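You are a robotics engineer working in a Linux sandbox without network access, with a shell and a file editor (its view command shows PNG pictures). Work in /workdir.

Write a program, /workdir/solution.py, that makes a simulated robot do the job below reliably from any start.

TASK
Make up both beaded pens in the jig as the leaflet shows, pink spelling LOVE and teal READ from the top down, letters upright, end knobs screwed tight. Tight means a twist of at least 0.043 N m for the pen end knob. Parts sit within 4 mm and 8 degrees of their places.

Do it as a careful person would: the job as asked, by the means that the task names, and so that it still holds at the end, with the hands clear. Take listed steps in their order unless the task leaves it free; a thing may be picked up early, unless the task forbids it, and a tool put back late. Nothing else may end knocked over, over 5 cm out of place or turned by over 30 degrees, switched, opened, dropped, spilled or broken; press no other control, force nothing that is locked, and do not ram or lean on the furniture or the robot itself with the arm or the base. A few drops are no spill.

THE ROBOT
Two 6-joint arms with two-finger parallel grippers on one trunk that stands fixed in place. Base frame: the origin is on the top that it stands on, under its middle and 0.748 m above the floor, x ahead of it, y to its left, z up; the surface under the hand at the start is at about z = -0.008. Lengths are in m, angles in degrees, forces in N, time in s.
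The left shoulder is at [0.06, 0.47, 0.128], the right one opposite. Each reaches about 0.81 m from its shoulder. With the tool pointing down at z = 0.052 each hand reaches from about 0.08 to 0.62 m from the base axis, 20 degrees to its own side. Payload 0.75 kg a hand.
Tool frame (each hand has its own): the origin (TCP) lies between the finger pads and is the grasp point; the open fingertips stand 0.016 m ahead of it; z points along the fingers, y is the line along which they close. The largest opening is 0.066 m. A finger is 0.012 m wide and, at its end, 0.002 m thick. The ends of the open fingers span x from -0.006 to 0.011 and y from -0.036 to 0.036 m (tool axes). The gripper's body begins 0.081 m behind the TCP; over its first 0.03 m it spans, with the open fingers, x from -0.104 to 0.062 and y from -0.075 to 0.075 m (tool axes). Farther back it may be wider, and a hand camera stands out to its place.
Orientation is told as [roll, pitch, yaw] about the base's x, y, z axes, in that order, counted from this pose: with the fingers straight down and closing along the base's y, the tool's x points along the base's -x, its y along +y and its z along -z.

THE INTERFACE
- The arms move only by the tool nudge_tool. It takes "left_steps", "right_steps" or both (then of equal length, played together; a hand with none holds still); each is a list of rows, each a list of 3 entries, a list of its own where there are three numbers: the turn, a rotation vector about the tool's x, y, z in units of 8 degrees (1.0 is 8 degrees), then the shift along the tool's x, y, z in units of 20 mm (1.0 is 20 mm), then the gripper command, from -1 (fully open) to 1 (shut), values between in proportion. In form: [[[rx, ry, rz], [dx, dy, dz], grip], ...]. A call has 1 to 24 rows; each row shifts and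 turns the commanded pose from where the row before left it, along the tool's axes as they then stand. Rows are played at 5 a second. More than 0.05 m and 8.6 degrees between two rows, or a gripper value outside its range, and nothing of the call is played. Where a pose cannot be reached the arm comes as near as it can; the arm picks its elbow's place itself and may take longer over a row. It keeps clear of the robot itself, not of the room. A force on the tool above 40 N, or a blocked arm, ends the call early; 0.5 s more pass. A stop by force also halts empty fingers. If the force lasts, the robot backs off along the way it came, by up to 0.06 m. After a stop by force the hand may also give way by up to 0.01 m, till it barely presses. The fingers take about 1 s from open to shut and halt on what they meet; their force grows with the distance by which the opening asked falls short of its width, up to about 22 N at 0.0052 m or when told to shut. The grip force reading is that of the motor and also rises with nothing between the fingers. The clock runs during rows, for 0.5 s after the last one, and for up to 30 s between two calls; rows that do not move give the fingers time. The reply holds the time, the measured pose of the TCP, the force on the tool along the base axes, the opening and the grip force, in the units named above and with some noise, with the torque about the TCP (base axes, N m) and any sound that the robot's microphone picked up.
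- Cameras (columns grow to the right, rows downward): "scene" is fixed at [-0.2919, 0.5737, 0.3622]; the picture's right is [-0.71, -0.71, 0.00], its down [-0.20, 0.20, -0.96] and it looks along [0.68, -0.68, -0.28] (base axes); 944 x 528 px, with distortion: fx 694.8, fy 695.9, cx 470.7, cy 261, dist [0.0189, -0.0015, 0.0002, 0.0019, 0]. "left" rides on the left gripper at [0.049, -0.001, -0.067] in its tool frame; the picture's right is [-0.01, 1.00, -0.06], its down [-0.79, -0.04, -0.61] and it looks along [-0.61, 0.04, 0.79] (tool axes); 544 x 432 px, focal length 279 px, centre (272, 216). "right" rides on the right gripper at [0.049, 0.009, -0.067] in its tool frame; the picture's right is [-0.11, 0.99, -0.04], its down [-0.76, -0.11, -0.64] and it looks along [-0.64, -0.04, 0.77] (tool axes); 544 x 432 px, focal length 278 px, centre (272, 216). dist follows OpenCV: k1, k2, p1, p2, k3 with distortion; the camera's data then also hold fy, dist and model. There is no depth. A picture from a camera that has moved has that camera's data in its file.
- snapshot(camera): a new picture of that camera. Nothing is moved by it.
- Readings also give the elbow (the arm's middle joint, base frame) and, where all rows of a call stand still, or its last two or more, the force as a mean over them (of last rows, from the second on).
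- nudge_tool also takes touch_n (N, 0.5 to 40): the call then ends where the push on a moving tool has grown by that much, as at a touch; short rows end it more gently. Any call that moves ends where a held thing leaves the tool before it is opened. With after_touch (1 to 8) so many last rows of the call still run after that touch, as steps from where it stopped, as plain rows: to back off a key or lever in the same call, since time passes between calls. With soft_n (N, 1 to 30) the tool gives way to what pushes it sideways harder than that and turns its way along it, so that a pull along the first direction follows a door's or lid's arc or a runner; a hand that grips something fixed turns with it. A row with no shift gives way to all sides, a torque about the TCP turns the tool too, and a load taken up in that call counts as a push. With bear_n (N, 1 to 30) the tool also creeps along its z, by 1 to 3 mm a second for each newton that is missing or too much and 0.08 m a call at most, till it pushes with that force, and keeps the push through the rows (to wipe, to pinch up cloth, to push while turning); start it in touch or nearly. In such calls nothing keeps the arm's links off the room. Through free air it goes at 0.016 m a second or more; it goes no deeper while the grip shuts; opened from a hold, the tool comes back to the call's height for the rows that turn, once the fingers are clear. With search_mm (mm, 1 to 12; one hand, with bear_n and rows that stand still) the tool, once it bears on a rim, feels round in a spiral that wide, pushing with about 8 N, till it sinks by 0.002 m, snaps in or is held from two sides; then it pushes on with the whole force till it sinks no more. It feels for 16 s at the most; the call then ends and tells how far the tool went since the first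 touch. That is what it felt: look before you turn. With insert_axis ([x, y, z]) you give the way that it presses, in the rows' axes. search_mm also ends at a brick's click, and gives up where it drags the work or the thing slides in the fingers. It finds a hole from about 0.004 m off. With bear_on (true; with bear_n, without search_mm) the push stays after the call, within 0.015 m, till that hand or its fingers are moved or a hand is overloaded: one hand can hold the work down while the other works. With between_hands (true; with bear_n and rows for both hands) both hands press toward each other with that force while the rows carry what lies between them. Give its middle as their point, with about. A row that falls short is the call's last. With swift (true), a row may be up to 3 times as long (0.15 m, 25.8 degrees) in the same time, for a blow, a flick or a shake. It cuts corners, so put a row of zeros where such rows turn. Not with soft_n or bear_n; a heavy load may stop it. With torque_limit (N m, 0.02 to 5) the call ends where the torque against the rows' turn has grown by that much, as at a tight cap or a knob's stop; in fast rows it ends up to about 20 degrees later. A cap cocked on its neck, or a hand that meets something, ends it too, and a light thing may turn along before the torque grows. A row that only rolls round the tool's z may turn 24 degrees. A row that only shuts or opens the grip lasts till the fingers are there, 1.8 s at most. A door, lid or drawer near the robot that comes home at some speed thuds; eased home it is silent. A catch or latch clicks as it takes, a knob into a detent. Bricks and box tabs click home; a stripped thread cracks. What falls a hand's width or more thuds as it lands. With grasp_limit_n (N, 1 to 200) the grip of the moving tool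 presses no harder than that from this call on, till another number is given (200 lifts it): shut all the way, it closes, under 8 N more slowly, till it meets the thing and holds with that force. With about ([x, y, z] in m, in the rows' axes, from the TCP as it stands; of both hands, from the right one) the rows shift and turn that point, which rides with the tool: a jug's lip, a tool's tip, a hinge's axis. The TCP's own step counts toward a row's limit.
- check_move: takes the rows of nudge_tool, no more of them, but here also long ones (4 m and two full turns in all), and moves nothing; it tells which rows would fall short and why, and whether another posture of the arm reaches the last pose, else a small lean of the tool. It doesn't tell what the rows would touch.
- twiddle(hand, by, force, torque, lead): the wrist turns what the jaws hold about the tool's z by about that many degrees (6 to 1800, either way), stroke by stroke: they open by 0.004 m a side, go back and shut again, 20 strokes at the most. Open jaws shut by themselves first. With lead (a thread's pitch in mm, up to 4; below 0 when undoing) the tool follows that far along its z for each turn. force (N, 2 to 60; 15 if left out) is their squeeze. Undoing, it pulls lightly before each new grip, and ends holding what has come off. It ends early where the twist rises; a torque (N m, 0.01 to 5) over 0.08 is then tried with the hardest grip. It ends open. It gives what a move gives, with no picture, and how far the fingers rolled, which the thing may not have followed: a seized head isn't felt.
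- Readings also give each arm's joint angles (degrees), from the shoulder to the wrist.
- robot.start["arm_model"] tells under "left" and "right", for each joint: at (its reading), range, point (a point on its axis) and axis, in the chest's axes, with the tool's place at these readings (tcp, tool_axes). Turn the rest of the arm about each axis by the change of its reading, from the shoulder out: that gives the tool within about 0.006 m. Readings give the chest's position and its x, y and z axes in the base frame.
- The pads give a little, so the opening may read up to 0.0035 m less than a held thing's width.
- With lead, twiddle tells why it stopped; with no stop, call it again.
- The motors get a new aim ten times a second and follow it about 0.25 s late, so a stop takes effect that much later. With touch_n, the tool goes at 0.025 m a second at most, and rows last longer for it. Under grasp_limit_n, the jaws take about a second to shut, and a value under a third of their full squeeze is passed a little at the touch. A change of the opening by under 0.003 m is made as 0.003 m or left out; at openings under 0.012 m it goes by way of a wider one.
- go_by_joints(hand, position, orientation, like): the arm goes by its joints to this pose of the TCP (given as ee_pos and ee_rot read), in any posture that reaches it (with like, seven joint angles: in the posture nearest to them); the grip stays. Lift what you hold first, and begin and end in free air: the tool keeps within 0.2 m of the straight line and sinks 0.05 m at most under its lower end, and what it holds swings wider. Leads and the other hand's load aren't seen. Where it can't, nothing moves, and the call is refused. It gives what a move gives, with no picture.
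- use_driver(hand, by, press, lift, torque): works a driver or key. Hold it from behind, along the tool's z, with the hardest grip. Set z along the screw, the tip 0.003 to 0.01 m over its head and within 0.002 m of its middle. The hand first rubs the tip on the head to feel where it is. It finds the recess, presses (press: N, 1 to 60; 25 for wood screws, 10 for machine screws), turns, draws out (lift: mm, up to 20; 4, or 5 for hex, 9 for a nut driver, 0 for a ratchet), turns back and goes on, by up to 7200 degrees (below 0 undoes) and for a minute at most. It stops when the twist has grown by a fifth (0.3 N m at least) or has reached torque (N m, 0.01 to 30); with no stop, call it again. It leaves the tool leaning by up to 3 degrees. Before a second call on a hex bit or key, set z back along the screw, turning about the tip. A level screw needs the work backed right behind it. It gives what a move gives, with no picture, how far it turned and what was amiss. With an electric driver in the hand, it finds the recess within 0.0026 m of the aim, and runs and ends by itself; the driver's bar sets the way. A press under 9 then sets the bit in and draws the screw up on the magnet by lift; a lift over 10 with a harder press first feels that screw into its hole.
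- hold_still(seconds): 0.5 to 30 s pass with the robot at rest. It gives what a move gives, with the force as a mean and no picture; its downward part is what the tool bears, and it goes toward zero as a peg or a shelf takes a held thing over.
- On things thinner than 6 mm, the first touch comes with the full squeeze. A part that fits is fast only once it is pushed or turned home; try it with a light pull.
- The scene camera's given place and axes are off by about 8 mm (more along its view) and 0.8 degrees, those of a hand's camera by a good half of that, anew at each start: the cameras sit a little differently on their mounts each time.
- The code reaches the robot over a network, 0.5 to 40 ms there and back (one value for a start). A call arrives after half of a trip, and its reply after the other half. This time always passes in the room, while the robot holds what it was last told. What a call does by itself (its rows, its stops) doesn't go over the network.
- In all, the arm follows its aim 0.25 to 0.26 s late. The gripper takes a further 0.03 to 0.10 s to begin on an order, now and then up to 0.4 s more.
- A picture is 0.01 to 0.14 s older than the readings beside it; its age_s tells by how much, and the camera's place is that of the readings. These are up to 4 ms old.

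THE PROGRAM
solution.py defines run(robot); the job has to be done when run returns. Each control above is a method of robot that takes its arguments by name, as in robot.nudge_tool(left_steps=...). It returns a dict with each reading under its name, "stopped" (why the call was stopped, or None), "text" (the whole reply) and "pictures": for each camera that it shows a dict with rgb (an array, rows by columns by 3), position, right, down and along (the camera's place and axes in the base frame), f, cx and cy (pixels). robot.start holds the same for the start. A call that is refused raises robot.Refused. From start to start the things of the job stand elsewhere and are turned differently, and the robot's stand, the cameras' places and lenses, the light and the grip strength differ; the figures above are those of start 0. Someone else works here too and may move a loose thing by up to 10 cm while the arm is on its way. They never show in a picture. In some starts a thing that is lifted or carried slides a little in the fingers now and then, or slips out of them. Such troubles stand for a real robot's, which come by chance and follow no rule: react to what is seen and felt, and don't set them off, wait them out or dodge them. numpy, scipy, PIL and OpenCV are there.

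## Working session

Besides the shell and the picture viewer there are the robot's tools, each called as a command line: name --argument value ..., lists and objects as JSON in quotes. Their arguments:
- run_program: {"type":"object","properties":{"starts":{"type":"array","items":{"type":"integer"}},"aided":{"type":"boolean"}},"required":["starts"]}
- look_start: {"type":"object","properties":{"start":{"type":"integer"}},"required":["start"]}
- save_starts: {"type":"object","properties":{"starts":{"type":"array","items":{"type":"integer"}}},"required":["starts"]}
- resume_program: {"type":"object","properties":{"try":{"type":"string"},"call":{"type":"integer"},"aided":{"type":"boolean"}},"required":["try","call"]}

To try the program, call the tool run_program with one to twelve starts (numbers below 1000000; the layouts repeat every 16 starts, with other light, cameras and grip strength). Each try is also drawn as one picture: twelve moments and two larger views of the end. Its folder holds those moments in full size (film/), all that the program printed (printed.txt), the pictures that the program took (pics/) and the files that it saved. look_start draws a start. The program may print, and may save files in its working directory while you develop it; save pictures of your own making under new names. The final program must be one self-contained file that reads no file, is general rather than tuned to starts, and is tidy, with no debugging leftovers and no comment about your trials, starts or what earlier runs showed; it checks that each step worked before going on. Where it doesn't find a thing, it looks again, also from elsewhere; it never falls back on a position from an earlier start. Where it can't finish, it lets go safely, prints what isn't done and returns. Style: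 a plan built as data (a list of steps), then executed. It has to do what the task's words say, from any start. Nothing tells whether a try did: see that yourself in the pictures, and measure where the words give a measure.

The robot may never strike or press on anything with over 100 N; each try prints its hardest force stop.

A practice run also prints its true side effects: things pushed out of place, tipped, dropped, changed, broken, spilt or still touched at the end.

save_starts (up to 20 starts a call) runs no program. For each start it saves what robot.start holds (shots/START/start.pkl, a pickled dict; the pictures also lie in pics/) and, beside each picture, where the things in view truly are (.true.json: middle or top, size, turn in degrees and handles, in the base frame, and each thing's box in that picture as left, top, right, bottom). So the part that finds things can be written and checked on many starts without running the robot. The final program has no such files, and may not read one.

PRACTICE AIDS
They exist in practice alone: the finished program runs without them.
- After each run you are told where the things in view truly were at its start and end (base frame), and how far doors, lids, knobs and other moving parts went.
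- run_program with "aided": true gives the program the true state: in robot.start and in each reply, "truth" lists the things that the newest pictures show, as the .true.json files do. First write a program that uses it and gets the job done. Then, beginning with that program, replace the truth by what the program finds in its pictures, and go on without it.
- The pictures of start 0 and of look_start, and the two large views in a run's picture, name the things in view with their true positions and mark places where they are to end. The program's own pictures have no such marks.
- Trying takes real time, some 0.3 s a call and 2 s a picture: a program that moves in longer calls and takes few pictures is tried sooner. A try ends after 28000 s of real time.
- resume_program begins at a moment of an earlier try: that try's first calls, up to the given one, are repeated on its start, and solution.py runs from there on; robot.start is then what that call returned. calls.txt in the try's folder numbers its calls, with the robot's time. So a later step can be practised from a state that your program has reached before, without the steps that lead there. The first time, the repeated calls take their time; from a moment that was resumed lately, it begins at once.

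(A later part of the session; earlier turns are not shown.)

```bash
cd /workdir && cat src/40_arm.py src/50_calib.py src/60_bench.py
```

```text
# ---------------------------------------------------------------- one arm

# A joint follows its command only once that leads or trails it by about this much.
PLAY = DEG * np.array([[-0.16, -0.9, -0.38, -0.05, -0.18, -0.15],
                       [0.16, 0.4, 0.38, 0.05, 0.1, 0.15]])
# How large the errors of an arm may be: of its joints, its foot's place and its camera's seat.
ERROR_SIGMA = np.r_[DEG * np.array([0.9, 0.5, 0.4, 3, 2, 3]),
                    MM * np.array([4, 4, 1.5]), DEG * np.array([0.25, 0.25, 0.1]),
                    MM * np.array([0.4, 0.4, 0.8]), DEG * np.array([0.15, 0.2, 0.1])]
FULL_OPENING = 0.066
# Balls (x, y, z, radius in the tool frame) that cover the hand, and one finger when shut.
HAND_BALLS = MM * np.array([[52, 0, -70, 18], [-87, 0, -115, 32], [-45, 0, -125, 25],
                            [0, 0, -90, 30], [0, 50, -90, 30], [0, -50, -90, 30],
                            [0, 0, -140, 42], [0, 0, -200, 50]])
FINGER_BALLS = MM * np.array([[1, 3, 9, 7], [0, 6, -4, 11], [0, 11, -22, 17], [0, 16, -50, 27]])
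GAZE = np.array([-0.37, 0, 0.93])      # where the camera sees past the fingers, tool frame


def camera_pose(picture):
    return frame(np.array(picture["position"]), np.array(picture["along"]),
                 np.array(picture["right"]))


class Arm:
    """Moves one arm and knows, once calibrated, where its tool and camera truly are."""

    def __init__(self, robot, hand):
        self.robot, self.hand = robot, hand
        self.errors = np.zeros(len(ERROR_SIGMA))
        self.lead = np.zeros(6)
        self.balance = np.ones(3)
        self.load = np.zeros((0, 4))
        self.note(robot.start)
        self.opening = self.width
        self.told_mount = inv(forward(hand, self.q)) @ camera_pose(self.picture())
        self.mount = self.told_mount

    def picture(self):
        return self.robot.snapshot(camera=self.hand)["pictures"][self.hand]

    def note(self, reply):
        def reading(name):
            return np.array(reply[f"{self.hand}_{name}"])

        roll, pitch, yaw = DEG * reading("ee_rot")
        told = (shift(reading("ee_pos")) @ turn("z", yaw) @ turn("y", pitch) @ turn("x", roll)
                @ turn("y", np.pi))
        self.q = inverse(self.hand, told)
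        self.width = float(reading("gripper_width"))
        self.force = reading("ft_force")
        self.reply = reply

    def look(self):
        picture = self.picture()
        self.q = inverse(self.hand, camera_pose(picture) @ inv(self.told_mount))
        return View(picture, self)

    def pose_at(self, q, errors=None):
        offsets, foot, seat = np.split(self.errors if errors is None else errors, 3)
        return self.footing(foot) @ forward(self.hand, q + offsets) @ screw(seat)

    def footing(self, error):
        return shift(shoulder(self.hand)) @ screw(error) @ shift(-shoulder(self.hand))

    @property
    def pose(self):
        return self.pose_at(self.q)

    def joints_for(self, pose):
        offsets, foot, seat = np.split(self.errors, 3)
        return inverse(self.hand, inv(self.footing(foot)) @ pose @ inv(screw(seat))) - offsets

    def reaches(self, pose):
        return joint_room(self.joints_for(pose)) > 0

    def balls(self, q, opening=None):
        """Middles (..., count, 3) and radii of balls that cover the arm and its load."""
        upper, elbow, wrist, tcp = links(self.hand, q + self.errors[:6])
        finger = FINGER_BALLS + [0, (opening or max(self.opening, self.width)) / 2, 0, 0]
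        balls = np.vstack([HAND_BALLS, finger, finger * [1, -1, 1, 1], self.load])
        parts = np.linspace(0.2, 1, 5)
        middles = [tcp[..., :3, :3] @ balls[:, :3].T + tcp[..., :3, 3:]]
        middles += [a[..., :3, 3:] * (1 - parts) + b[..., :3, 3:] * parts
                    for a, b in ((wrist, elbow), (elbow, upper))]
        middles = np.swapaxes(np.concatenate(middles, -1), -1, -2)
        return carry(self.footing(self.errors[6:12]), middles), np.r_[balls[:, 3], [0.05] * 10]

    def aimed_at(self, target, distance, heading, lean, roll=0.0):
        """The tool pose from which the camera sees a point clear of the fingers."""
        pose = hand_pose(np.zeros(3), heading, lean) @ turn("z", roll)
        return shift(target - carry(pose, self.mount[:3, 3] + distance * GAZE)) @ pose

    def bearing(self, point):
        return heading_of(point - shoulder(self.hand))

    def send(self, rows, **options):
        """Plays rows of (turn, shift); tells why they were stopped, or None."""
        grip = float(np.clip(1 - 2 * self.opening / FULL_OPENING, -1, 1))
        steps = [[(row[:3] / (8 * DEG)).tolist(), (row[3:] / 0.02).tolist(), grip] for row in rows]
        for first in range(0, len(steps), 24):
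            options[f"{self.hand}_steps"] = steps[first:first + 24]
            self.note(self.robot.nudge_tool(**options))
            if self.reply["stopped"]:
                self.lead = np.zeros(6)
                return self.reply["stopped"]
        return None

    def follow(self, path, stride=0.035, rest=2, **options):
        """Goes through joint postures, leading each joint by its play."""
        aims, at, lead = [self.q + self.lead], self.q, self.lead
        for q in path:
            lead = np.where(abs(q - at) < 0.02 * DEG, lead, np.where(q > at, PLAY[1], PLAY[0]))
            probe = forward(self.hand, np.linspace(aims[-1], q + lead, 9))
            moves = np.array([pose_error(b, a) for a, b in zip(probe, probe[1:])])
            count = max(8 * norm(moves[:, :3], axis=1).max() / stride,
                        8 * norm(moves[:, 3:], axis=1).max() / (7.5 * DEG),
                        abs(q - at).max() / (10 * DEG))
            aims += list(np.linspace(aims[-1], q + lead, int(count) + 2)[1:])
            at = q
        poses = forward(self.hand, np.array(aims))
        rows = [np.r_[rotvec(step), step[:3, 3]] for step in inv(poses[:-1]) @ poses[1:]]
        self.lead = lead
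        return self.send(rows + [np.zeros(6)] * rest, **options)

    def line_to(self, goal):
        """Joint postures along the straight way to a pose."""
        start = self.pose
        error = pose_error(goal, start)
        count = int(max(norm(error[:3]) / 0.015, norm(error[3:]) / (6 * DEG))) + 1
        path = []
        for part in np.arange(1, count + 1) / count:
            pose = screw(np.r_[0, 0, 0, part * error[3:]]) @ start
            pose[:3, 3] = start[:3, 3] + part * error[:3]
            path.append(self.joints_for(pose))
        return path

    def slide(self, goal, stride=0.016, **options):
        return self.follow(self.line_to(goal), stride, **options)

    def correct(self, goal, slack, **options):
        """One small move toward a pose that spares the joints with much play from reversing.

        slack tells how much each of the six errors (base axes, at the fingertips) matters.
        """
        pose = self.pose @ shift(TIPS)
        error = pose_error(goal @ shift(TIPS), pose) / slack
        jacobian = np.array([pose_error(self.pose_at(self.q + step) @ shift(TIPS), pose)
                             for step in 1e-4 * np.eye(6)]).T / 1e-4 / slack[:, None]
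        choices = []
        for frozen in itertools.product((0, 1), repeat=3):
            stiff = np.diag(0.7 / DEG + 1e5 * np.r_[frozen, 0, 0, 0])
            move = np.linalg.solve(jacobian.T @ jacobian + stiff ** 2, jacobian.T @ error)
            reverses = (move * self.lead <= 0) & (abs(move) > 0.02 * DEG)
            doubt = norm(jacobian, axis=0) * 0.15 * (PLAY[1] - PLAY[0]) * reverses
            choices.append((norm(jacobian @ move - error) ** 2 + doubt @ doubt, move))
        move = min(choices, key=lambda choice: choice[0])[1]
        return self.follow([self.q + move], 0.008, **options)

    def settle(self, goal, across=0.5 * MM, height=1.5 * MM, rounds=8):
        """Creeps to a pose till the fingertips are within the tolerances; gives the last view."""
        slack = np.r_[across, across, height, np.full(3, 1.0 * DEG)]
        for _ in range(rounds):
            view = self.look()
            error = pose_error(goal @ shift(TIPS), self.pose @ shift(TIPS))
            if norm(error[:2]) < across and abs(error[2]) < height and norm(error[3:]) < 1.5 * DEG:
                return view
            self.correct(goal, slack)
        return self.look()

    def grip(self, opening, **options):
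        self.opening = opening
        self.send([np.zeros(6)] * 2, **options)


# ---------------------------------------------------------------- calibration

def fit_mount(arm, views):
    """Finds where the camera truly sits, and its colour cast, from the fingers in its views."""
    whole = np.ones(views[0].rgb.shape[:2], np.float32)
    sights = [Sight(view, FINGERS[side], whole, "black") for view in views for side in FINGERS]

    def poses(x):
        tool = inv(arm.told_mount @ screw(x))
        return [tool @ shift(side * view.width / 2 * EY) for view in views for side in FINGERS]

    sigma = np.r_[4 * MM, 4 * MM, 6 * MM, np.full(3, 0.35 * DEG)]
    fits = [fit_shapes(sights, poses, np.r_[0, down, 0, 0, 0, 0], sigma,
                       (24, 24, 16, 16, 10, 10, 6, 6, 4, 3, 2, 2), np.zeros(6))
            for down in (0, -5 * MM, 5 * MM)]
    fit = max(fits, key=Fit.share)
    arm.mount = arm.told_mount @ screw(fit.x)
    grey = np.mean([np.median(view.rgb[cv2.erode(1 - view.clear(), np.ones((15, 15))) > 0], 0)
                    for view in views], 0)
    arm.balance = grey.mean() / grey
    return fit.share()


def jig_pose(numbers):
    """Pose of the jig, size included, from x, y, z, heading and size."""
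    return shift(numbers[:3]) @ turn("z", numbers[3]) @ scaled(numbers[4])


JIG_PARTS = [(PLATE_SHAPE, None, np.eye(4))] + [
    part for paint, y in SOCKET_Y.items()
    for part in ((LABEL, paint, shift([LABEL_X, y, 0])), (SOCKET, "gold", shift(y * EY)))]


def jig_sights(view, jig):
    sockets = [carry(jig @ shift(y * EY), SOCKET_HULL) for y in SOCKET_Y.values()]
    free, behind = view.clear(), view.clear(sockets)
    return [Sight(view, shape, free if shape is SOCKET else behind, paint)
            for shape, paint, _ in JIG_PARTS]


def label_pairs(view):
    """Guesses of the jig from pink and teal patches that lie as its two labels do."""
    places = {}
    for paint in SOCKET_Y:
        mask = np.uint8((view.tint(paint) > 0.5) & (view.clear() > 0))
        mask = cv2.morphologyEx(mask, cv2.MORPH_CLOSE, np.ones((5, 5), np.uint8))
        boxes = [cv2.minAreaRect(np.float32(view.on_level(patch, PLATE[1, 2])[:, :2]))
                 for patch in patches(mask, 40)]
        places[paint] = [np.array(middle) for middle, size, _ in boxes
                         if 0.03 < max(size) < 0.062 and 0.007 < min(size) < 0.026]
    for pink, teal in itertools.product(places["pink"], places["teal"]):
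        size = norm(pink - teal) / (2 * SOCKET_Y["pink"])
        if 0.75 < size < 1.3:
            numbers = np.r_[(pink + teal) / 2, 0, wrap(heading_of(pink - teal) - 90 * DEG), size]
            numbers[:3] = carry(jig_pose(numbers), -LABEL_X * EX)
            yield jig_pose(numbers)


def spot_jig(view, expected=None):
    """The best match of the jig in one picture: its share of edges and its seeming pose."""
    best = (0.0, None)
    to_camera = inv(view.pose)
    for jig in [*label_pairs(view), *([] if expected is None else [expected])]:
        fit = fit_shapes(jig_sights(view, jig),
                         lambda x: [to_camera @ jig @ screw(x) @ at for _, _, at in JIG_PARTS],
                         np.zeros(6), np.r_[np.full(3, 0.01), np.full(3, 5 * DEG)],
                         (8, 8, 6, 6, 4, 4, 3, 2, 2))
        share = min(fit.share(), 1.3 * fit.share([2]), 1.3 * fit.share([4]))
        if share > best[0]:
            best = (share, jig @ screw(fit.x))
    return best


def fit_arms(spotted):
    """Calibrates the arms on views of the jig, given with its seeming poses; gives its numbers."""
    arms = list(dict.fromkeys(view.arm for view, _ in spotted))
    marks = np.vstack([PLATE_HULL[1::2]] + [[0, y, SOCKET_TOP] for y in SOCKET_Y.values()])
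    pixels = [view.project(carry(seeming, marks)) for view, seeming in spotted]
    first = spotted[0][0].pose @ spotted[0][1]
    prior = np.r_[first[:2, 3], 0, heading_of(first[:, 0]), 1, np.tile(0 * ERROR_SIGMA, len(arms))]
    sigma = np.r_[0.05, 0.05, 0.02, 0.3, 0.06, np.tile(ERROR_SIGMA, len(arms))]

    def jigs(x):
        errors = dict(zip(arms, x[5:].reshape(len(arms), -1)))
        return [inv(view.arm.pose_at(view.q, errors[view.arm]) @ view.arm.mount) @ jig_pose(x)
                for view, _ in spotted]

    def misfit(change):
        gaps = [view.project(carry(jig, marks)) - seen
                for (view, _), jig, seen in zip(spotted, jigs(prior + sigma * change), pixels)]
        return np.r_[np.ravel(gaps), change]

    rough = least_squares(misfit, np.zeros(len(prior)), loss="soft_l1", f_scale=2, ftol=1e-4).x
    guess = prior + sigma * rough
    for arm, errors in zip(arms, guess[5:].reshape(len(arms), -1)):
        arm.errors = errors
    fit = fit_shapes([sight for view, _ in spotted for sight in jig_sights(view, jig_pose(guess))],
                     lambda x: [jig @ at for jig in jigs(x) for _, _, at in JIG_PARTS],
                     guess, sigma, (4, 3, 2, 2), prior)
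    for arm, errors in zip(arms, fit.x[5:].reshape(len(arms), -1)):
        arm.errors = errors
    return fit


# ---------------------------------------------------------------- the bench

SURVEY = [(0.1, 0.22), (0.24, 0.1), (0.38, 0.13), (0.4, 0.33), (0.26, 0.3), (0.22, 0.44)]
REST_JOINTS = DEG * np.array([-12, -38, 112, 0, 100, 0])
CLUTTER = 0.032        # nothing loose on the table is higher than this
FRONT = 0.46           # the leaflets stand beyond this, or beyond a part that lies there
BERTH = 0.015          # the room that a free move keeps


def spread_out(postures, count):
    """Indices of so many postures that differ the most, in the order of a short tour."""
    apart = norm((postures[:, None] - postures) * [3, 2, 2, 1, 1.5, 0.7], axis=-1)
    chosen = [0]
    while len(chosen) < min(count, len(postures)):
        chosen.append(int(apart[chosen].min(0).argmax()))
    tour = [chosen.pop(0)]
    while chosen:
        tour.append(chosen.pop(int(apart[tour[-1], chosen].argmin())))
    return tour


class Bench:
    """Both arms and the fixed things round them; moves the arms clear of all that."""

    def __init__(self, robot):
        self.robot = robot
        self.arms = [Arm(robot, hand) for hand in SIDE]
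        self.jig, self.level, self.size = None, 0.0, 1.0
        self.front = FRONT
        self.tops = dict.fromkeys(SOCKET_Y, SOCKET_TOP)

    def other(self, arm):
        return self.arms[1 - self.arms.index(arm)]

    def socket(self, paint, height=0.0):
        """A point on a socket's axis, at a nominal height above the table."""
        return carry(self.jig, np.array([0, SOCKET_Y[paint], height]))

    def room(self, arm, q, floor=CLUTTER, things=None, opening=None):
        """The least distance of the arm in these postures from table, leaflet, jig and robot."""
        middles, radii = arm.balls(q, opening)
        x, y, z = np.moveaxis(middles, -1, 0)
        gaps = [z - self.level - floor, np.hypot(x, y) - np.where(z < 0.14, 0.07, 0.03),
                np.maximum(0.92 * (self.front + 0.4 * z - x), z - 0.26)]
        if self.jig is not None:
            local = carry(inv(self.jig), middles)
            gaps.append(self.size * norm(local - np.clip(local, *PLATE), axis=-1))
            for paint, top in self.tops.items():
                aside = norm(local[..., :2] - [0, SOCKET_Y[paint]], axis=-1)
                for radius, height in ((SOCKET_RADIUS, SOCKET_TOP), (8 * MM, top)):
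                    gaps.append(self.size * np.hypot(np.maximum(aside - radius, 0),
                                                     np.maximum(local[..., 2] - height, 0)))
        if things is not None and len(things[1]):
            gaps.append((norm(middles[..., None, :] - things[0], axis=-1) - things[1]).min(-1))
        return (np.min(gaps, 0) - radii).min(-1)

    def can_be(self, arm, pose, berth=BERTH, **limits):
        return arm.reaches(pose) and self.room(arm, arm.joints_for(pose), **limits) > berth

    def route(self, arm, goal):
        """The shortest of some ways to a posture that comes no nearer to things than it must."""
        def ways_out(q):
            drawn_in = np.r_[q[0], REST_JOINTS[1:3], q[3:]]
            raised = [q - DEG * np.array([0, up, -up / 2, 0, 0, 0]) for up in (8, 18, 32)]
            return [[]] + [[high] for high in raised] + [[raised[1], drawn_in]]

        ways = [np.array([arm.q, *out, *back[::-1], goal])
                for out in ways_out(arm.q) for back in ways_out(goal)]
        for way in sorted(ways, key=lambda way: abs(np.diff(way, axis=0))[:, :3].sum()):
            path = np.vstack([np.linspace(a, b, 3 + int(abs(b - a).max() / (2 * DEG)))
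                              for a, b in zip(way, way[1:])])
            room = self.room(arm, path, things=self.other(arm).balls(self.other(arm).q))
            run = np.r_[0, np.cumsum(norm(np.diff(forward(arm.hand, path)[:, :3, 3], axis=0), axis=1))]
            needed = np.minimum(BERTH, np.minimum(room[0] + 0.15 * run,
                                                  room[-1] + 0.15 * (run[-1] - run)) - 2 * MM)
            if (room >= needed).all() and all(joint_room(q) > -3 * DEG for q in way[1:-1]):
                return way[1:]
        return None

    def go_joints(self, arm, goal):
        way = self.route(arm, goal)
        if way is None and not self.resting(self.other(arm)):
            aside = self.route(self.other(arm), REST_JOINTS)
            if aside is not None:
                self.other(arm).follow(aside)
            way = self.route(arm, goal)
        if way is None:
            raise Trouble(f"no clear way for the {arm.hand} arm")
        stopped = arm.follow(way)
        if stopped:
            raise Trouble(f"the {arm.hand} arm was stopped: {stopped}")

    def go(self, arm, pose):
        self.go_joints(arm, arm.joints_for(pose))

    def resting(self, arm):
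        return abs(arm.q - REST_JOINTS).max() < 4 * DEG

    def rest(self, arm):
        if not self.resting(arm):
            self.go_joints(arm, REST_JOINTS)

    def sweep(self, arm, aside=(0, 0)):
        """Views of the arm's half of the table, taken as they are asked for."""
        self.rest(self.other(arm))
        for x, y in np.add(SURVEY, aside):
            for lean in (0, 15, 30):
                pose = hand_pose([x, y * SIDE[arm.hand], 0.22], 0, lean * DEG)
                if self.can_be(arm, pose):
                    self.go(arm, pose)
                    yield arm.look()
                    break

    def set_camera(self, arm):
        for view in self.sweep(arm):
            arm.grip(0.03)
            narrow = arm.look()
            arm.grip(FULL_OPENING)
            if fit_mount(arm, [view, narrow]) > 0.75:
                return
        raise Trouble(f"the {arm.hand} camera does not show its fingers")

    def circle_jig(self, arm, middle):
        """Views of the jig from very different postures."""
        self.rest(self.other(arm))
        for distances in ((0.19, 0.25), (0.3, 0.36)):
            poses = [arm.aimed_at(middle, distance, arm.bearing(middle) + aside * DEG, lean * DEG,
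                                  roll * DEG)
                     for distance in distances for aside in (0, -45, 45)
                     for lean in (20, 0, -15, 38) for roll in (0, -60, 60, -110, 110)]
            poses = [pose for pose in poses if self.can_be(arm, pose, 0.035)]
            if len(poses) > 5:
                break
        views = []
        for i in spread_out(np.array([arm.joints_for(pose) for pose in poses]), 11) if poses else ():
            self.go(arm, poses[i])
            views.append(arm.look())
        return views

    def calibrate(self):
        """Finds the jig and sets both arms by it; gives the views of the table taken on the way."""
        def spotted(views):
            matches = [(view, *spot_jig(view, self.jig)) for view in views]
            return [(view, inv(view.pose) @ jig)
                    for view, share, jig in sorted(matches, key=lambda m: -m[1]) if share > 0.5]

        for arm in self.arms:
            self.set_camera(arm)
        for aside in ((0, 0), (0.04, 0.07), (-0.03, -0.08)):
            survey = [view for arm in self.arms[::-1] for view in self.sweep(arm, aside)]
            seen = spotted(survey)
            if seen:
                break
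        else:
            raise Trouble("the jig was not found")
        self.jig = seen[0][0].pose @ seen[0][1]
        views = [view for view, _ in seen]
        for arm in self.arms:
            views += self.circle_jig(arm, self.jig[:3, 3] + 0.02 * EZ)
        for _ in range(2):
            seen = spotted(views)
            fit = fit_arms(seen)
            self.jig, self.level, self.size = jig_pose(fit.x), fit.x[2], fit.x[4]
        if len(seen) < 6 or fit.share() < 0.5:
            raise Trouble("the views of the jig do not agree")
        DBG("calib", [sum(v.arm is a for v, _ in seen) for a in self.arms], fit.share(), fit.x[:5], fit.spread[:5] * 1000)
        return survey
```

```bash
cd /workdir && cat src/65_table.py src/70_hands.py; cat exp/e4.py; cat tools/dbg.py tools/lib.py tools/build.py tools/m.py
```

```text
# ---------------------------------------------------------------- the loose parts

@dataclass(eq=False)
class Part:
    kind: Kind
    pose: np.ndarray
    mark: float

    @property
    def place(self):
        return self.pose[:3, 3]

    def balls(self, pose=None):
        """Middles and radii of balls that cover the part."""
        pen = [(z, 7 if abs(z) < 40 else 3) for z in range(-48, 105, 10)]
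        heights, radii = MM * np.array(pen if self.kind.form == "barrel" else [(0, 10.5)]).T
        return carry(self.pose if pose is None else pose, np.outer(heights, EZ)), radii

    def gap(self, point):
        middles, radii = self.balls()
        return (norm(middles[:, :2] - point[:2], axis=1) - radii).min()


class Table:
    """Keeps track of the parts that are still to be used."""

    def __init__(self, bench, kinds):
        self.bench, self.kinds, self.parts = bench, list(kinds), []

    def scene(self, view):
        """A view with the mask of where the jig and its pens leave the table in sight."""
        jig, tops = self.bench.jig, self.bench.tops
        hulls = [carry(jig, PLATE_HULL)]
        for paint, y in SOCKET_Y.items():
            pen = prism_corners(polygon(14 * MM, 6), SOCKET_TOP, tops[paint])
            hulls += [carry(jig @ shift(y * EY), hull) for hull in (SOCKET_HULL, pen)]
        return view, view.clear(hulls)

    def survey(self, views, tilts=(0,)):
        """Lists what looks like the parts; the surest kinds claim their places first."""
        scenes = [self.scene(view) for view in views]
        self.parts, doubtful = [], []
        for kind in sorted(dict.fromkeys(self.kinds), key=lambda k: (k.paint == "white", k.form == "knob")):
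            wanted = self.kinds.count(kind)
            for mark, pose in sightings(scenes, kind, self.bench.level, self.bench.size, tilts):
                if mark > 0.35 and all(part.gap(pose[:3, 3]) > 3 * MM for part in self.parts):
                    part = Part(kind, pose, mark)
                    if kind.form == "barrel":
                        self.measure(part, scenes)
                    (self.parts if wanted > 0 else doubtful).append(part)
                    wanted -= 1
        self.parts += doubtful

    def measure(self, part, scenes):
        """Sets a part's pose by its edges in some views; gives the share of them that is found."""
        sights = [sight_of(view, part.kind, clear) for view, clear in scenes]
        if part.kind.form != "barrel":
            sigma = [4, 4, 0.5, 0.1, 0.1, 10 if part.kind.form == "bead" or on_side(part.pose) else 0.1]
            part.pose, fit = fit_pose(sights, part.pose, sigma, reaches=(5, 4, 3, 3, 2, 2))
            return fit.share()
        part.pose, fit = fit_pose(sights, part.pose, [5, 5, 5, 1, 6, 0.1], part.pose, (8, 6, 4, 3, 2, 2))
        rods = [Sight(view, ROD, clear) for view, clear in scenes]
        part.pose = max((part.pose, part.pose @ turn("y", np.pi)),
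                        key=lambda pose: fit_pose(rods, pose, [0.5] * 6)[1].share())
        return fit.share()

    def things(self, but=None):
        balls = [part.balls() for part in self.parts if part is not but]
        return [np.concatenate(column) for column in zip(*balls)] if balls else None

    def look_at(self, place, count=2):
        """Scenes of a place from different sides, taken by the nearer arm that can."""
        bench = self.bench
        for arm in sorted(bench.arms, key=lambda arm: norm(place - shoulder(arm.hand))):
            poses = [arm.aimed_at(place, distance, heading, lean * DEG)
                     for distance in (0.17, 0.21) for lean in (20, 35, 5)
                     for heading in arm.bearing(place) + DEG * np.array([0, -35, 35, -70, 70])]
            poses = [pose for pose in poses if bench.can_be(arm, pose)]
            if len(poses) < count:
                continue
            rays = [pose[:3, :3] @ GAZE for pose in poses]
            second = np.argmax([min(angle_between(rays[0], ray), 20 * DEG) for ray in rays])
            arm.opening, scenes = FULL_OPENING, []
            for pose in (poses[0], poses[second])[:count]:
                bench.go(arm, pose)
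                scenes.append(self.scene(arm.look()))
            return scenes
        return []

    def confirm(self, kind, place):
        """The part of a kind that close views show at or near a place, or None."""
        level, size = self.bench.level, self.bench.size
        scenes = self.look_at(place)
        found = sightings(scenes, kind, level, size, (0, 90))
        for mark, pose in sorted(found, key=lambda found: norm(found[1][:3, 3] - place)):
            part = Part(kind, pose, mark)
            if mark < 0.5 or self.measure(part, scenes) < 0.45:
                continue
            part.mark = np.mean([judge(view, kind, [part.pose], clear, MM)[0]
                                 for view, clear in showing(scenes, kind, part.pose)] or [0])
            rivals = [judge(scenes[0][0], rival, list(ways_to_lie(rival, part.place, level, size, (0, 90), 30)),
                            scenes[0][1], 3 * MM)[0]
                      for rival in set(self.kinds) if kind.form == "knob" and rival.paint in ("yellow", "orange")]
            DBG("confirm", kind, part.place, mark, part.mark, rivals)
            if part.mark > 0.62 and max(rivals, default=0) < 0.65:
                return part
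        return None

    def find(self, kind):
        """Looks where a part was last seen, and if need be over the whole table."""
        for aside in (None, (0, 0), (0.04, 0.07), (-0.04, -0.08)):
            if aside:
                self.survey([view for arm in self.bench.arms for view in self.bench.sweep(arm, aside)], (0, 90))
            for guess in sorted((part for part in self.parts if part.kind == kind),
                                key=lambda part: 3 * max(part.place[0] - 0.5, 0) - part.mark)[:5]:
                part = self.confirm(kind, guess.place)
                self.parts.remove(guess)
                if part:
                    self.parts = [other for other in self.parts if other.gap(part.place) > 0] + [part]
                    return part
        raise Trouble(f"the {kind} was not found")


# ---------------------------------------------------------------- taking and holding

GAP = 0.028            # the opening with which a part is taken and left
LEANS = {"bead": (25, 35, 15, 42, 5, -15, -30), "knob": (0, 20, 40, -15, -30),
         "barrel": (35, -30, 42, -36, 25, -20, 0)}


def grasps(part):
    """Tool poses that pinch a resting part, each with a rank: lower is better."""
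    form, point = part.kind.form, part.place + 1.0 * MM * EZ
    along = heading_of(part.pose[:, 2 if on_side(part.pose) else 0])
    step = 90 if form == "bead" else 180 if on_side(part.pose) else 30
    if form == "barrel":
        point = carry(part.pose, 7 * MM * EZ) - 1.0 * MM * EZ
    elif form == "knob":
        point = part.place - 1.5 * MM * EZ
    for heading in along + DEG * np.arange(0, 360, step):
        for rank, lean in enumerate(LEANS[form]):
            on_axis = shift(TIPS[0] * EX * (form == "knob" and lean == 0))
            yield hand_pose(point, heading, lean * DEG) @ on_axis, rank


@dataclass
class Hold:
    """A part in a hand (or to be taken by it), with the pose at which it is to be left."""
    arm: Arm
    part: Part
    in_hand: np.ndarray
    goal: np.ndarray

    @property
    def pose(self):
        return self.arm.pose @ self.in_hand

    def tool_for(self, pose, rise=0.0):
        return shift(rise * EZ) @ pose @ inv(self.in_hand)


class Hands:
    """Chooses an arm and a grasp for a part, takes it and keeps an eye on it."""

    def __init__(self, bench, table):
        self.bench, self.table = bench, table

    def strain(self, arm, poses, things):
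        """How awkward these tool poses are for an arm; infinite where one can't be taken."""
        postures = []
        for pose in poses:
            postures.append(arm.joints_for(pose))
            if joint_room(postures[-1]) < 1 * DEG:
                return np.inf
        room = self.bench.room(arm, np.array(postures), -3 * MM, things, GAP).min()
        if room < 2 * MM:
            return np.inf
        return (8 * MM / room + 20 * DEG / min(map(joint_room, postures))
                + abs(postures[0][3]) + 0.3 * abs(postures[0][5]))

    def choose(self, part, goals, rise):
        """The easiest hold that brings a part to one of some poses, coming from above; or None."""
        things, best = self.table.things(but=part), (np.inf, None)
        for arm, (tool, rank) in itertools.product(self.bench.arms, grasps(part)):
            cost = 0.4 * rank + self.strain(arm, [tool, tool @ shift(-0.05 * EZ), shift(0.07 * EZ) @ tool], things)
            if cost > best[0]:
                continue
            for goal in goals:
                hold = Hold(arm, part, inv(tool) @ part.pose, goal)
                total = cost + self.strain(arm, [hold.tool_for(goal, rise), hold.tool_for(goal)], things)
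                if total < best[0]:
                    best = (total, hold)
        DBG("choose", part.kind, best[0])
        return best[1]

    def take(self, hold):
        """Closes in on a part, looking as it goes, and lifts it."""
        arm, part = hold.arm, hold.part
        arm.opening = 0.05
        self.bench.go(arm, hold.tool_for(part.pose) @ shift(-0.05 * EZ))
        arm.opening, scenes = GAP, []
        for back in (0.022, 0):
            scenes.append(self.table.scene(arm.look()))
            mark, pose = judge(scenes[-1][0], part.kind, [part.pose], scenes[-1][1], 8 * MM)
            if mark < 0.55:
                raise Trouble(f"the {part.kind} is no longer where it was")
            part.pose = pose
            share = self.table.measure(part, scenes)
            DBG("close in", mark, share, part.place)
            tool = hold.tool_for(part.pose) @ shift(-back * EZ)
            arm.slide(tool @ shift(-3 * MM * EZ))
            arm.settle(tool, *((1.5 * MM, 3 * MM) if back else (0.8 * MM, 1 * MM)))
        arm.grip(0)
        hold.in_hand = inv(arm.pose) @ part.pose
        hold.in_hand[1, 3] = 0
        self.table.parts.remove(part)
        arm.load = np.c_[part.balls(hold.in_hand)]
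        arm.slide(shift(0.07 * EZ) @ arm.pose)
        self.watch(hold)

    def watch(self, hold, view=None):
        """Measures how the part sits in the fingers now; gives how far it has slid."""
        view = view or hold.arm.look()
        kind, clear, before = hold.part.kind, view.clear(), hold.pose
        mark, pose = match_part(view, kind, [before], clear, 6 * MM, level=False)
        pose, fit = fit_pose([sight_of(view, kind, clear)], pose, [1, 0.5, 1, 3, 5, 5], hold.arm.pose, prior=before)
        hold.in_hand = inv(hold.arm.pose) @ pose
        DBG("watch", hold.arm.width, mark, fit.share(), hold.in_hand[:3, 3] / MM, hold.arm.pose[:3, :3].T @ (pose - before)[:3, 3] / MM, fit.x[3:] / DEG)
        return norm(pose[:3, 3] - before[:3, 3])


def run(robot):
    b=Bench(robot);tb=Table(b,KINDS);tb.survey(b.calibrate());H=Hands(b,tb)
    for paint in SOCKET_Y:
        part=tb.find(Kind('barrel',paint))
        goals=[b.jig@shift([0,SOCKET_Y[paint],.0645])@turn('z',k*60*DEG) for k in range(6)]
        h=H.choose(part,goals,.05);a=h.arm
        DBG(a.hand,a.joints_for(h.tool_for(part.pose))/DEG,a.joints_for(h.tool_for(h.goal))/DEG)
        H.take(h);TT(paint)
        b.go(a,h.tool_for(h.goal,.06));H.watch(h);TT(paint)
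        observe(b,a,b.socket(paint,.07));o=b.other(a)
        for rise in (.045,.028,.02,.012,.004,0):
            g=h.tool_for(h.goal,rise);a.slide(g,.008)
            if rise>.025: a.settle(g,1*MM)
            o.look();a.look();DBG(rise,pose_error(g,a.pose)[:3]/MM,a.force,a.width);TT(paint)
        a.grip(GAP);o.look();TT(paint);a.slide(a.pose@shift(-.04*EZ));a.look();TT(paint)
        b.tops[paint]=.17
    dump(b,parts=[(p.kind.__dict__,p.pose,p.mark) for p in tb.parts])

import pickle,time
np.set_printoptions(suppress=True,linewidth=200,precision=3)
REC=[None]
def _f(a):
    if isinstance(a,(float,np.floating)): return f'{a:.3f}'.rstrip('0')
    if isinstance(a,np.ndarray): return '['+' '.join(_f(x) for x in a.ravel().astype(float))+']'
    if isinstance(a,(list,tuple)): return '('+' '.join(_f(x) for x in a)+')'
    return str(a)
def DBG(*a): print(f'#{len(REC[0].log)-1 if REC[0] else 0}',*[_f(x) for x in a])
class Rec:
    def __init__(s,robot):
        s.robot=robot;s.start=robot.start;s.Refused=robot.Refused;s.log=[];REC[0]=s;s.truth=[];s.add('start',{},robot.start)
    def add(s,name,kw,r):
        d={k:v for k,v in r.items() if k!='pictures'}
        d['pictures']={c:{k:v for k,v in p.items() if k!='rgb'} for c,p in r.get('pictures',{}).items()}
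        if r.get('pictures') and 'truth' in r: s.truth=r['truth']
        s.log.append((name,dict(kw),d))
    def __getattr__(s,name):
        def f(**kw):
            r=getattr(s.robot,name)(**kw);s.add(name,kw,r)
            if r['stopped']: DBG('STOP',name,r['stopped'])
            return r
        return f
    def save(s): pickle.dump(s.log,open('log.pkl','wb'))
def TR(name): return [t for t in REC[0].truth if name in t['name']]
def dump(b,name='state.pkl',**more):
    pickle.dump(dict(arms=[{k:v for k,v in a.__dict__.items() if k not in('robot','reply')} for a in b.arms],jig=b.jig,level=b.level,size=b.size,call=len(REC[0].log)-1,**more),open(name,'wb'))
LET=dict(red='L',orange='O',purple='V',white='E',blue='R',yellow='A',green='D')
KINDS=[Kind('barrel','pink'),Kind('barrel','teal')]+[Kind('bead',c,l) for c,l in LET.items()]+[Kind('bead','white','E')]+[Kind('knob','gold')]*2
def TT(name):
    for t in TR(name): DBG('TRUE',t['name'],np.array(t['centre']),t['yaw'],t['tilt'],t['foot_top_z'])
def observe(b,a,p,d=.14):
    o=b.other(a);o.opening=FULL_OPENING
    for dist in (d,d+.05,d+.12):
      for lean in (60,50,40):
        for dh in (0,-30,30):
            g=o.aimed_at(p,dist,o.bearing(p)+dh*DEG,lean*DEG)
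            if b.can_be(o,g,.03,things=a.balls(a.q)): b.go(o,g);return o.look()
import glob,pickle,time,sys,os
exec(''.join(open(f).read() for f in sorted(glob.glob('/workdir/src/[0-9]*.py'))))
np.set_printoptions(suppress=True,linewidth=200)
class Fake:
    def __init__(s,L): s.start=L[0];s.cur=L[0]
    def snapshot(s,camera): return s.cur
def montage(ims,cols,out='/workdir/v/a.png'):
    H=max(i.shape[0] for i in ims);W=max(i.shape[1] for i in ims)
    ims=[np.pad(i,((0,H-i.shape[0]),(0,W-i.shape[1]),(0,0))) for i in ims]
    while len(ims)%cols: ims.append(ims[0]*0)
    cv2.imwrite(out,np.vstack([np.hstack(ims[i:i+cols]) for i in range(0,len(ims),cols)]))
def _f(a):
    if isinstance(a,(float,np.floating)): return f'{a:.3f}'.rstrip('0')
    if isinstance(a,np.ndarray): return '['+' '.join(_f(x) for x in a.ravel().astype(float))+']'
    if isinstance(a,(list,tuple)): return '('+' '.join(_f(x) for x in a)+')'
    return str(a)
def DBG(*a): print(*[_f(x) for x in a])
class Run:
    """offline replay of a recorded run"""
    def __init__(s,d,state='state.pkl'):
        d=d if os.path.isdir(d) else '/workdir/runs/'+d
        s.dir=d;s.log=pickle.load(open(d+'/log.pkl','rb'))
        files=sorted(glob.glob(d+'/pics/*.png'),key=lambda f:int(os.path.basename(f).split('_')[0]))
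        s.snaps=[i for i,l in enumerate(s.log) if l[0]=='snapshot']
        s.file=dict(zip(s.snaps,files[-len(s.snaps):]))
        s.start=s.log[0][2];s.queue=[1,2];s.bench=b=Bench(s)
        if os.path.exists(d+'/'+state):
            s.state=st=pickle.load(open(d+'/'+state,'rb'))
            for a,v in zip(b.arms,st['arms']): a.__dict__.update(v)
            b.jig,b.level,b.size=st['jig'],st['level'],st['size']
    def snapshot(s,camera):
        i=s.queue.pop(0);p=dict(s.log[i][2]['pictures'][camera]);p['rgb']=cv2.imread(s.file[i])[...,::-1].copy()
        return {'pictures':{camera:p}}
    def hand(s,i): return s.log[i][1]['camera']
    def view(s,i):
        a=s.bench.arms[s.hand(i)=='right']
        j=max(k for k in range(i) if 'left_ee_pos' in s.log[k][2]);a.note(s.log[j][2]);s.queue=[i];v=a.look();v.truth=s.log[i][2].get('truth',[]);v.i=i;return v
def draw(v,items=(),scale=1,box=None):
    """items: (shape, base pose) ; returns bgr image turned upright"""
    im=np.clip(v.rgb[...,::-1],0,255).astype(np.uint8)
    x0,y0=0,0
    if box is not None:
        c,r=box;x0,y0=int(c[0]-r),int(c[1]-r);im=np.pad(im,((400,400),(400,400),(0,0)))[max(y0+400,0):max(y0+400,0)+2*r,max(x0+400,0):max(x0+400,0)+2*r]
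    im=cv2.resize(im,None,fx=scale,fy=scale,interpolation=cv2.INTER_CUBIC)
    for sh,P in items:
        if isinstance(sh,np.ndarray): px=v.pixels(carry(P,sh.reshape(-1,3)))
        else:
            C=inv(v.pose)@P;pts,_,_,w=sh.outline(inv(C)[:3,3]);px=v.project(carry(C,pts[w>0]))
        for p in px:
            u,w=np.round((p-[x0,y0]+.5)*scale-.5).astype(int)
            if 0<=u<im.shape[1]-1 and 0<=w<im.shape[0]-1: im[w:w+1+(scale>1),u:u+1+(scale>1)]=(0,255,0)
    return im[::-1,::-1].copy()
LET=dict(red='L',orange='O',purple='V',white='E',blue='R',yellow='A',green='D')
def kind_of(t):
    c=t['name'].split()[0]
    return Kind('knob','gold') if 'knob' in t['name'] else Kind('bead',c,LET[c]) if 'bead' in t['name'] else Kind('barrel',c) if 'barrel' in t['name'] else None
# usage: build.py [exp file]  -> solution.py ; with --final strips the DBG lines
import sys,glob,re
src=''.join(open(f).read() for f in sorted(glob.glob('/workdir/src/[0-9]*.py')))
if '--final' in sys.argv:
    src=''.join(l for l in src.splitlines(True) if not l.lstrip().startswith('DBG'))
    src=src.rstrip()+'\n'
else:
    src+=open('/workdir/tools/dbg.py').read()
    if len(sys.argv)>1: src+=open(sys.argv[1]).read()
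    src+='\n_run=run\ndef run(robot):\n    r=Rec(robot)\n    try: _run(r)\n    finally: r.save()\n'
compile(src,'solution.py','exec')
open('/workdir/solution.py','w').write(src)
import sys,cv2,numpy as np
# usage: m.py cols scale rot files...
cols=int(sys.argv[1]);sc=float(sys.argv[2]);rot=int(sys.argv[3])
ims=[]
for f in sys.argv[4:]:
    im=cv2.imread(f)
    if rot: im=im[::-1,::-1].copy()
    im=cv2.resize(im,None,fx=sc,fy=sc,interpolation=cv2.INTER_CUBIC if sc>1 else cv2.INTER_AREA)
    cv2.putText(im,f.split('/')[-1][:-4],(3,14),0,.45,(255,255,0),1)
    ims.append(im)
H=max(i.shape[0] for i in ims);W=max(i.shape[1] for i in ims)
ims=[np.pad(i,((0,H-i.shape[0]),(0,W-i.shape[1]),(0,0))) for i in ims]
while len(ims)%cols: ims.append(ims[0]*0)
cv2.imwrite('/workdir/v/a.png',np.vstack([np.hstack(ims[i:i+cols]) for i in range(0,len(ims),cols)]))
```

```bash
cd /workdir && ls runs runs/012_start3 runs/012_start3/pics | head -120; cat runs/012_start3/printed.txt | cut -c1-220 | head -70
```

```text
runs:
002_start3
003_start3
004_start3
005_start3
006_start3
007_start3
008_start0
008_start1
008_start10
008_start11
008_start2
008_start3
008_start4
008_start5
008_start6
008_start7
008_start8
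008_start9
009_start1
009_start3
010_start3
011_start0
011_start1
011_start10
011_start11
011_start13
011_start3
011_start4
011_start6
012_start3

runs/012_start3:
calls.txt
film
film.png
log.pkl
pics
printed.txt
solution.py

runs/012_start3/pics:
000_left.json
000_left.png
000_right.json
000_right.png
000_scene.json
000_scene.png
001_left.json
001_left.png
002_right.json
002_right.png
006_left.json
006_left.png
008_left.json
008_left.png
013_right.json
013_right.png
015_right.json
015_right.png
019_right.json
019_right.png
021_right.json
021_right.png
024_right.json
024_right.png
026_right.json
026_right.png
028_right.json
028_right.png
031_right.json
031_right.png
034_left.json
034_left.png
037_left.json
037_left.png
039_left.json
039_left.png
041_left.json
041_left.png
044_left.json
044_left.png
046_left.json
046_left.png
049_left.json
049_left.png
051_left.json
051_left.png
054_left.json
054_left.png
056_left.json
056_left.png
059_left.json
059_left.png
061_left.json
061_left.png
063_left.json
063_left.png
066_left.json
066_left.png
069_left.json
069_left.png
071_left.json
071_left.png
074_left.json
074_left.png
081_right.json
081_right.png
083_right.json
083_right.png
086_right.json
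086_right.png
088_right.json
088_right.png
091_right.json
091_right.png
093_right.json
093_right.png
096_right.json
096_right.png
#86 calib (13 12) 0.815 [0.349 0.006 -0.005 0.099 1.] [2.833 3.211 1.094 5.324 0.591]
#90 confirm pink barrel [0.269 0.268 0.013] 0.734 0.732 ()
#90 choose pink barrel 5.304
#90 left [62.547 14.297 119.922 -25.508 69.638 -37.362] [75.564 49.226 61.796 -54.956 99.297 119.456]
#92 close in 0.852 0.918 [0.269 0.267 0.013]
#97 close in 0.864 0.907 [0.269 0.267 0.013]
#110 watch 0.012 0.844 0.877 [9.524 -0.043 18.267] [0.527 -0.043 -0.446] [2.388 -1.748 0.751]
#110 TRUE pink pen barrel [0.251 0.246 0.08] 153. 90 (0.074 0.086)
#113 watch 0.012 0.711 0.84 [9.417 0.03 18.239] [-0.107 0.073 -0.028] [5.149 0.182 3.227]
#113 TRUE pink pen barrel [0.332 0.046 0.141] 37. 2 (0.064 0.219)
#114 STOP nudge_tool stopped in row 5 (left hand): the arm was blocked; the commanded pose is now the measured one
#131 0.045 [-0.58 0.059 -0.722] [-0.9 1.4 0.3] 0.012
#131 TRUE pink pen barrel [0.338 0.048 0.131] 53. 13 (0.054 0.208)
#141 0.028 [0.176 0.719 0.153] [0.7 2. -0.3] 0.011
#141 TRUE pink pen barrel [0.336 0.046 0.113] 79. 21 (0.037 0.188)
#144 0.02 [-0.307 -2.157 -0.751] [0.9 -0.3 0.9] 0.011
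#144 TRUE pink pen barrel [0.336 0.049 0.105] 79. 22 (0.03 0.181)
#147 0.012 [-3.378 -1.432 -1.93] [0.2 6.6 2.3] 0.011
#147 TRUE pink pen barrel [0.339 0.048 0.099] 78. 22 (0.024 0.174)
#150 0.004 [-5.363 -3.488 -1.314] [3.1 1.1 4.] 0.011
#150 TRUE pink pen barrel [0.341 0.05 0.09] 78. 24 (0.016 0.164)
#153 0 [-4.96 -0.504 -0.761] [0.9 6.3 3.6] 0.011
#153 TRUE pink pen barrel [0.339 0.046 0.085] 79. 32 (0.015 0.156)
#155 TRUE pink pen barrel [0.397 0.03 0.007] 42. 83 (-0.009 0.022)
#157 TRUE pink pen barrel [0.397 0.03 0.007] 42. 83 (-0.009 0.022)
#162 confirm teal barrel [0.314 0.245 0.012] 0.814 0.803 ()
#162 choose teal barrel inf
Traceback (most recent call last):
  File "solution.py", line 1432, in run
    try: _run(r)
         ~~~~^^^
  File "solution.py", line 1416, in run
    h=H.choose(part,goals,.05);a=h.arm
                                 ^^^^^
AttributeError: 'NoneType' object has no attribute 'arm'
```

View /workdir/start0/pics/000_scene.png

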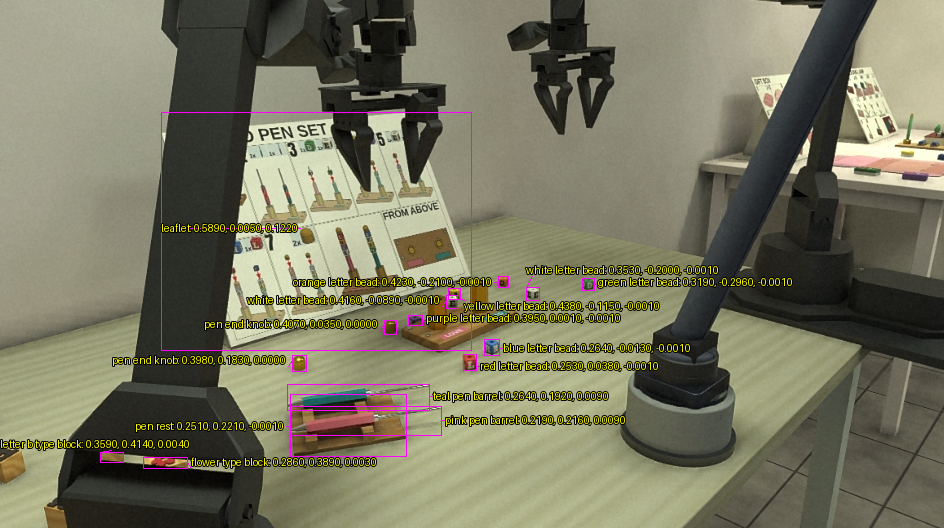

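View /workdir/runs/012_start3/film.png

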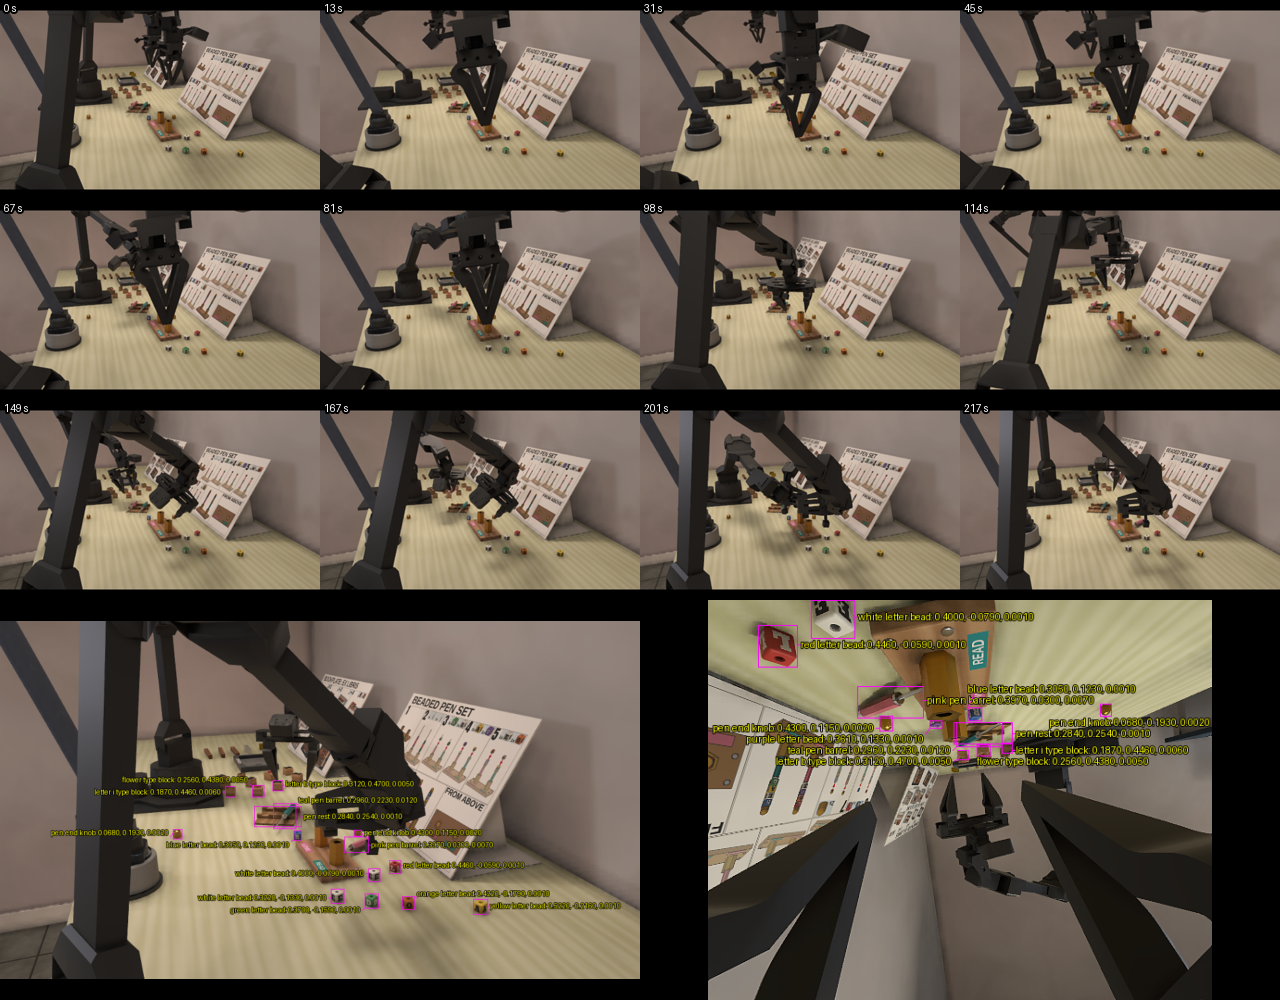

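```bash
cd /workdir && sed -n '105,135p' runs/012_start3/calls.txt | cut -c1-200; ls runs/012_start3/pics/*.png | tail -32 | xargs -n1 basename | tr '\n' ' '
```

```text
105 162.6 s snapshot
106 163.7 s nudge_tool
107 163.8 s snapshot
108 165.1 s nudge_tool
109 167.3 s nudge_tool
110 167.3 s snapshot
111 172.7 s nudge_tool
112 173.6 s nudge_tool
113 173.7 s snapshot
114 175.3 s nudge_tool
115 180.7 s nudge_tool
116 183.4 s nudge_tool
117 183.5 s snapshot
118 186.4 s nudge_tool
119 186.5 s snapshot
120 187.8 s nudge_tool
121 187.9 s snapshot
122 189.0 s nudge_tool
123 189.1 s snapshot
124 190.2 s nudge_tool
125 190.3 s snapshot
126 191.4 s nudge_tool
127 191.4 s snapshot
128 192.6 s nudge_tool
129 192.6 s snapshot
130 192.7 s snapshot
131 192.7 s snapshot
132 194.5 s nudge_tool
133 194.6 s snapshot
134 195.7 s nudge_tool
135 195.7 s snapshot
124_left.png 126_left.png 128_left.png 132_left.png 135_left.png 140_right.png 142_left.png 144_left.png 146_left.png 148_left.png 151_left.png 153_left.png 154_right.png 155_left.png 157_left.png 159_left.png 161_left.png 163_left.png 164_right.png 165_left.png 167_right.png 168_left.png 171_right.png 172_left.png 174_right.png 175_left.png 177_right.png 178_left.png 180_right.png 182_left.png 186_left.png 188_left.png 
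```

```bash
cd /workdir/runs/012_start3/pics && python /workdir/tools/m.py 3 0.9 1 128_left.png 132_left.png 135_left.png 140_right.png 142_left.png 154_right.png && cd /workdir && python -c "
import pickle,numpy as np
L=pickle.load(open('runs/012_start3/log.pkl','rb'))
for i in (111,112,114,115,116,118):
    n,kw,r=L[i];k=[k for k in kw if 'steps' in k][0];print(i,k,len(kw[k]),r['left_ee_pos'],r['left_joint angles'],r['left_ft_force'],r['right_joint angles'])
    if i==114:
        for row in kw[k][:7]: print(np.round(row[0],2),np.round(row[1],2))
        print(r['text'][:600])
"
```

```text
111 left_steps 24 [0.3266, 0.0455, 0.1321] [75.8, 46.3, 0.0, 54.9, -53.3, 105.7, 110.7] [-3.4, 4.3, -1.5] [41.1, 22.3, 0.0, 91.0, 41.6, 55.6, 165.8]
112 left_steps 2 [0.3261, 0.045, 0.1325] [75.9, 46.3, 0.0, 54.7, -53.3, 105.8, 110.9] [-4.5, 7.7, -0.6] [41.3, 22.3, 0.0, 91.0, 41.6, 55.6, 166.0]
114 left_steps 24 [0.36, 0.1037, 0.1203] [68.9, 42.9, 0.0, 63.5, -50.3, 105.5, 105.1] [2.4, -0.1, 1.3] [42.1, 22.5, 0.0, 90.6, 41.4, 55.9, 165.3]
[ 0.14  0.12 -0.22] [-1.33  0.41 -0.6 ]
[ 0.14  0.12 -0.22] [-1.31  0.45 -0.57]
[-0.41  0.34  0.33] [-1.37  0.4   1.08]
[-0.36  0.37  0.32] [-1.33  0.54  0.99]
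[-0.31  0.4   0.3 ] [-1.27  0.69  0.91]
[-0.25  0.42  0.28] [-1.19  0.82  0.83]
[-0.19  0.43  0.27] [-1.09  0.94  0.74]
clock: 175.3
left_ee_pos: [0.36, 0.1037, 0.1203]
left_ee_rot: [23.7, -55.8, 23.2]
left_ft_force: [2.4, -0.1, 1.3]
left_wrist_torque: [-0.23, 0.04, 0.21]
left_gripper_width: 0.0124
left_gripper_force: 32.8
left_joint angles: [68.9, 42.9, 0.0, 63.5, -50.3, 105.5, 105.1]
left_elbow: [0.149, 0.239, 0.307]
right_ee_pos: [0.3576, -0.0534, 0.1064]
right_ee_rot: [-35.9, 12.3, -147.8]
right_ft_force: [-2.7, -2.6, -1.2]
right_wrist_torque: [0.07, -0.12, 0.05]
right_gripper_width: 0.0657
right_gripper_force: 0.1
right_joint angles: [42.1, 22.5, 0.0, 90.6, 41.4, 55.9, 165.3]
right_elbow: [0.1857, -0.3561,
115 right_steps 24 [0.3546, 0.1013, 0.1175] [69.5, 42.9, 0.0, 63.8, -49.7, 105.5, 103.2] [0.0, -1.6, 0.3] [32.9, 14.1, 0.0, 111.3, 73.2, 51.5, -42.2]
116 right_steps 11 [0.3546, 0.1013, 0.1175] [69.5, 42.9, 0.0, 63.8, -49.7, 105.5, 103.2] [0.6, -1.1, 1.0] [29.4, 10.1, 0.0, 119.6, 85.2, 50.2, -120.3]
118 left_steps 12 [0.3284, 0.0489, 0.1163] [74.7, 51.1, 0.0, 49.1, -51.9, 110.5, 111.1] [-2.6, 7.8, 1.0] [29.4, 10.1, 0.0, 119.6, 85.2, 50.2, -120.3]
```

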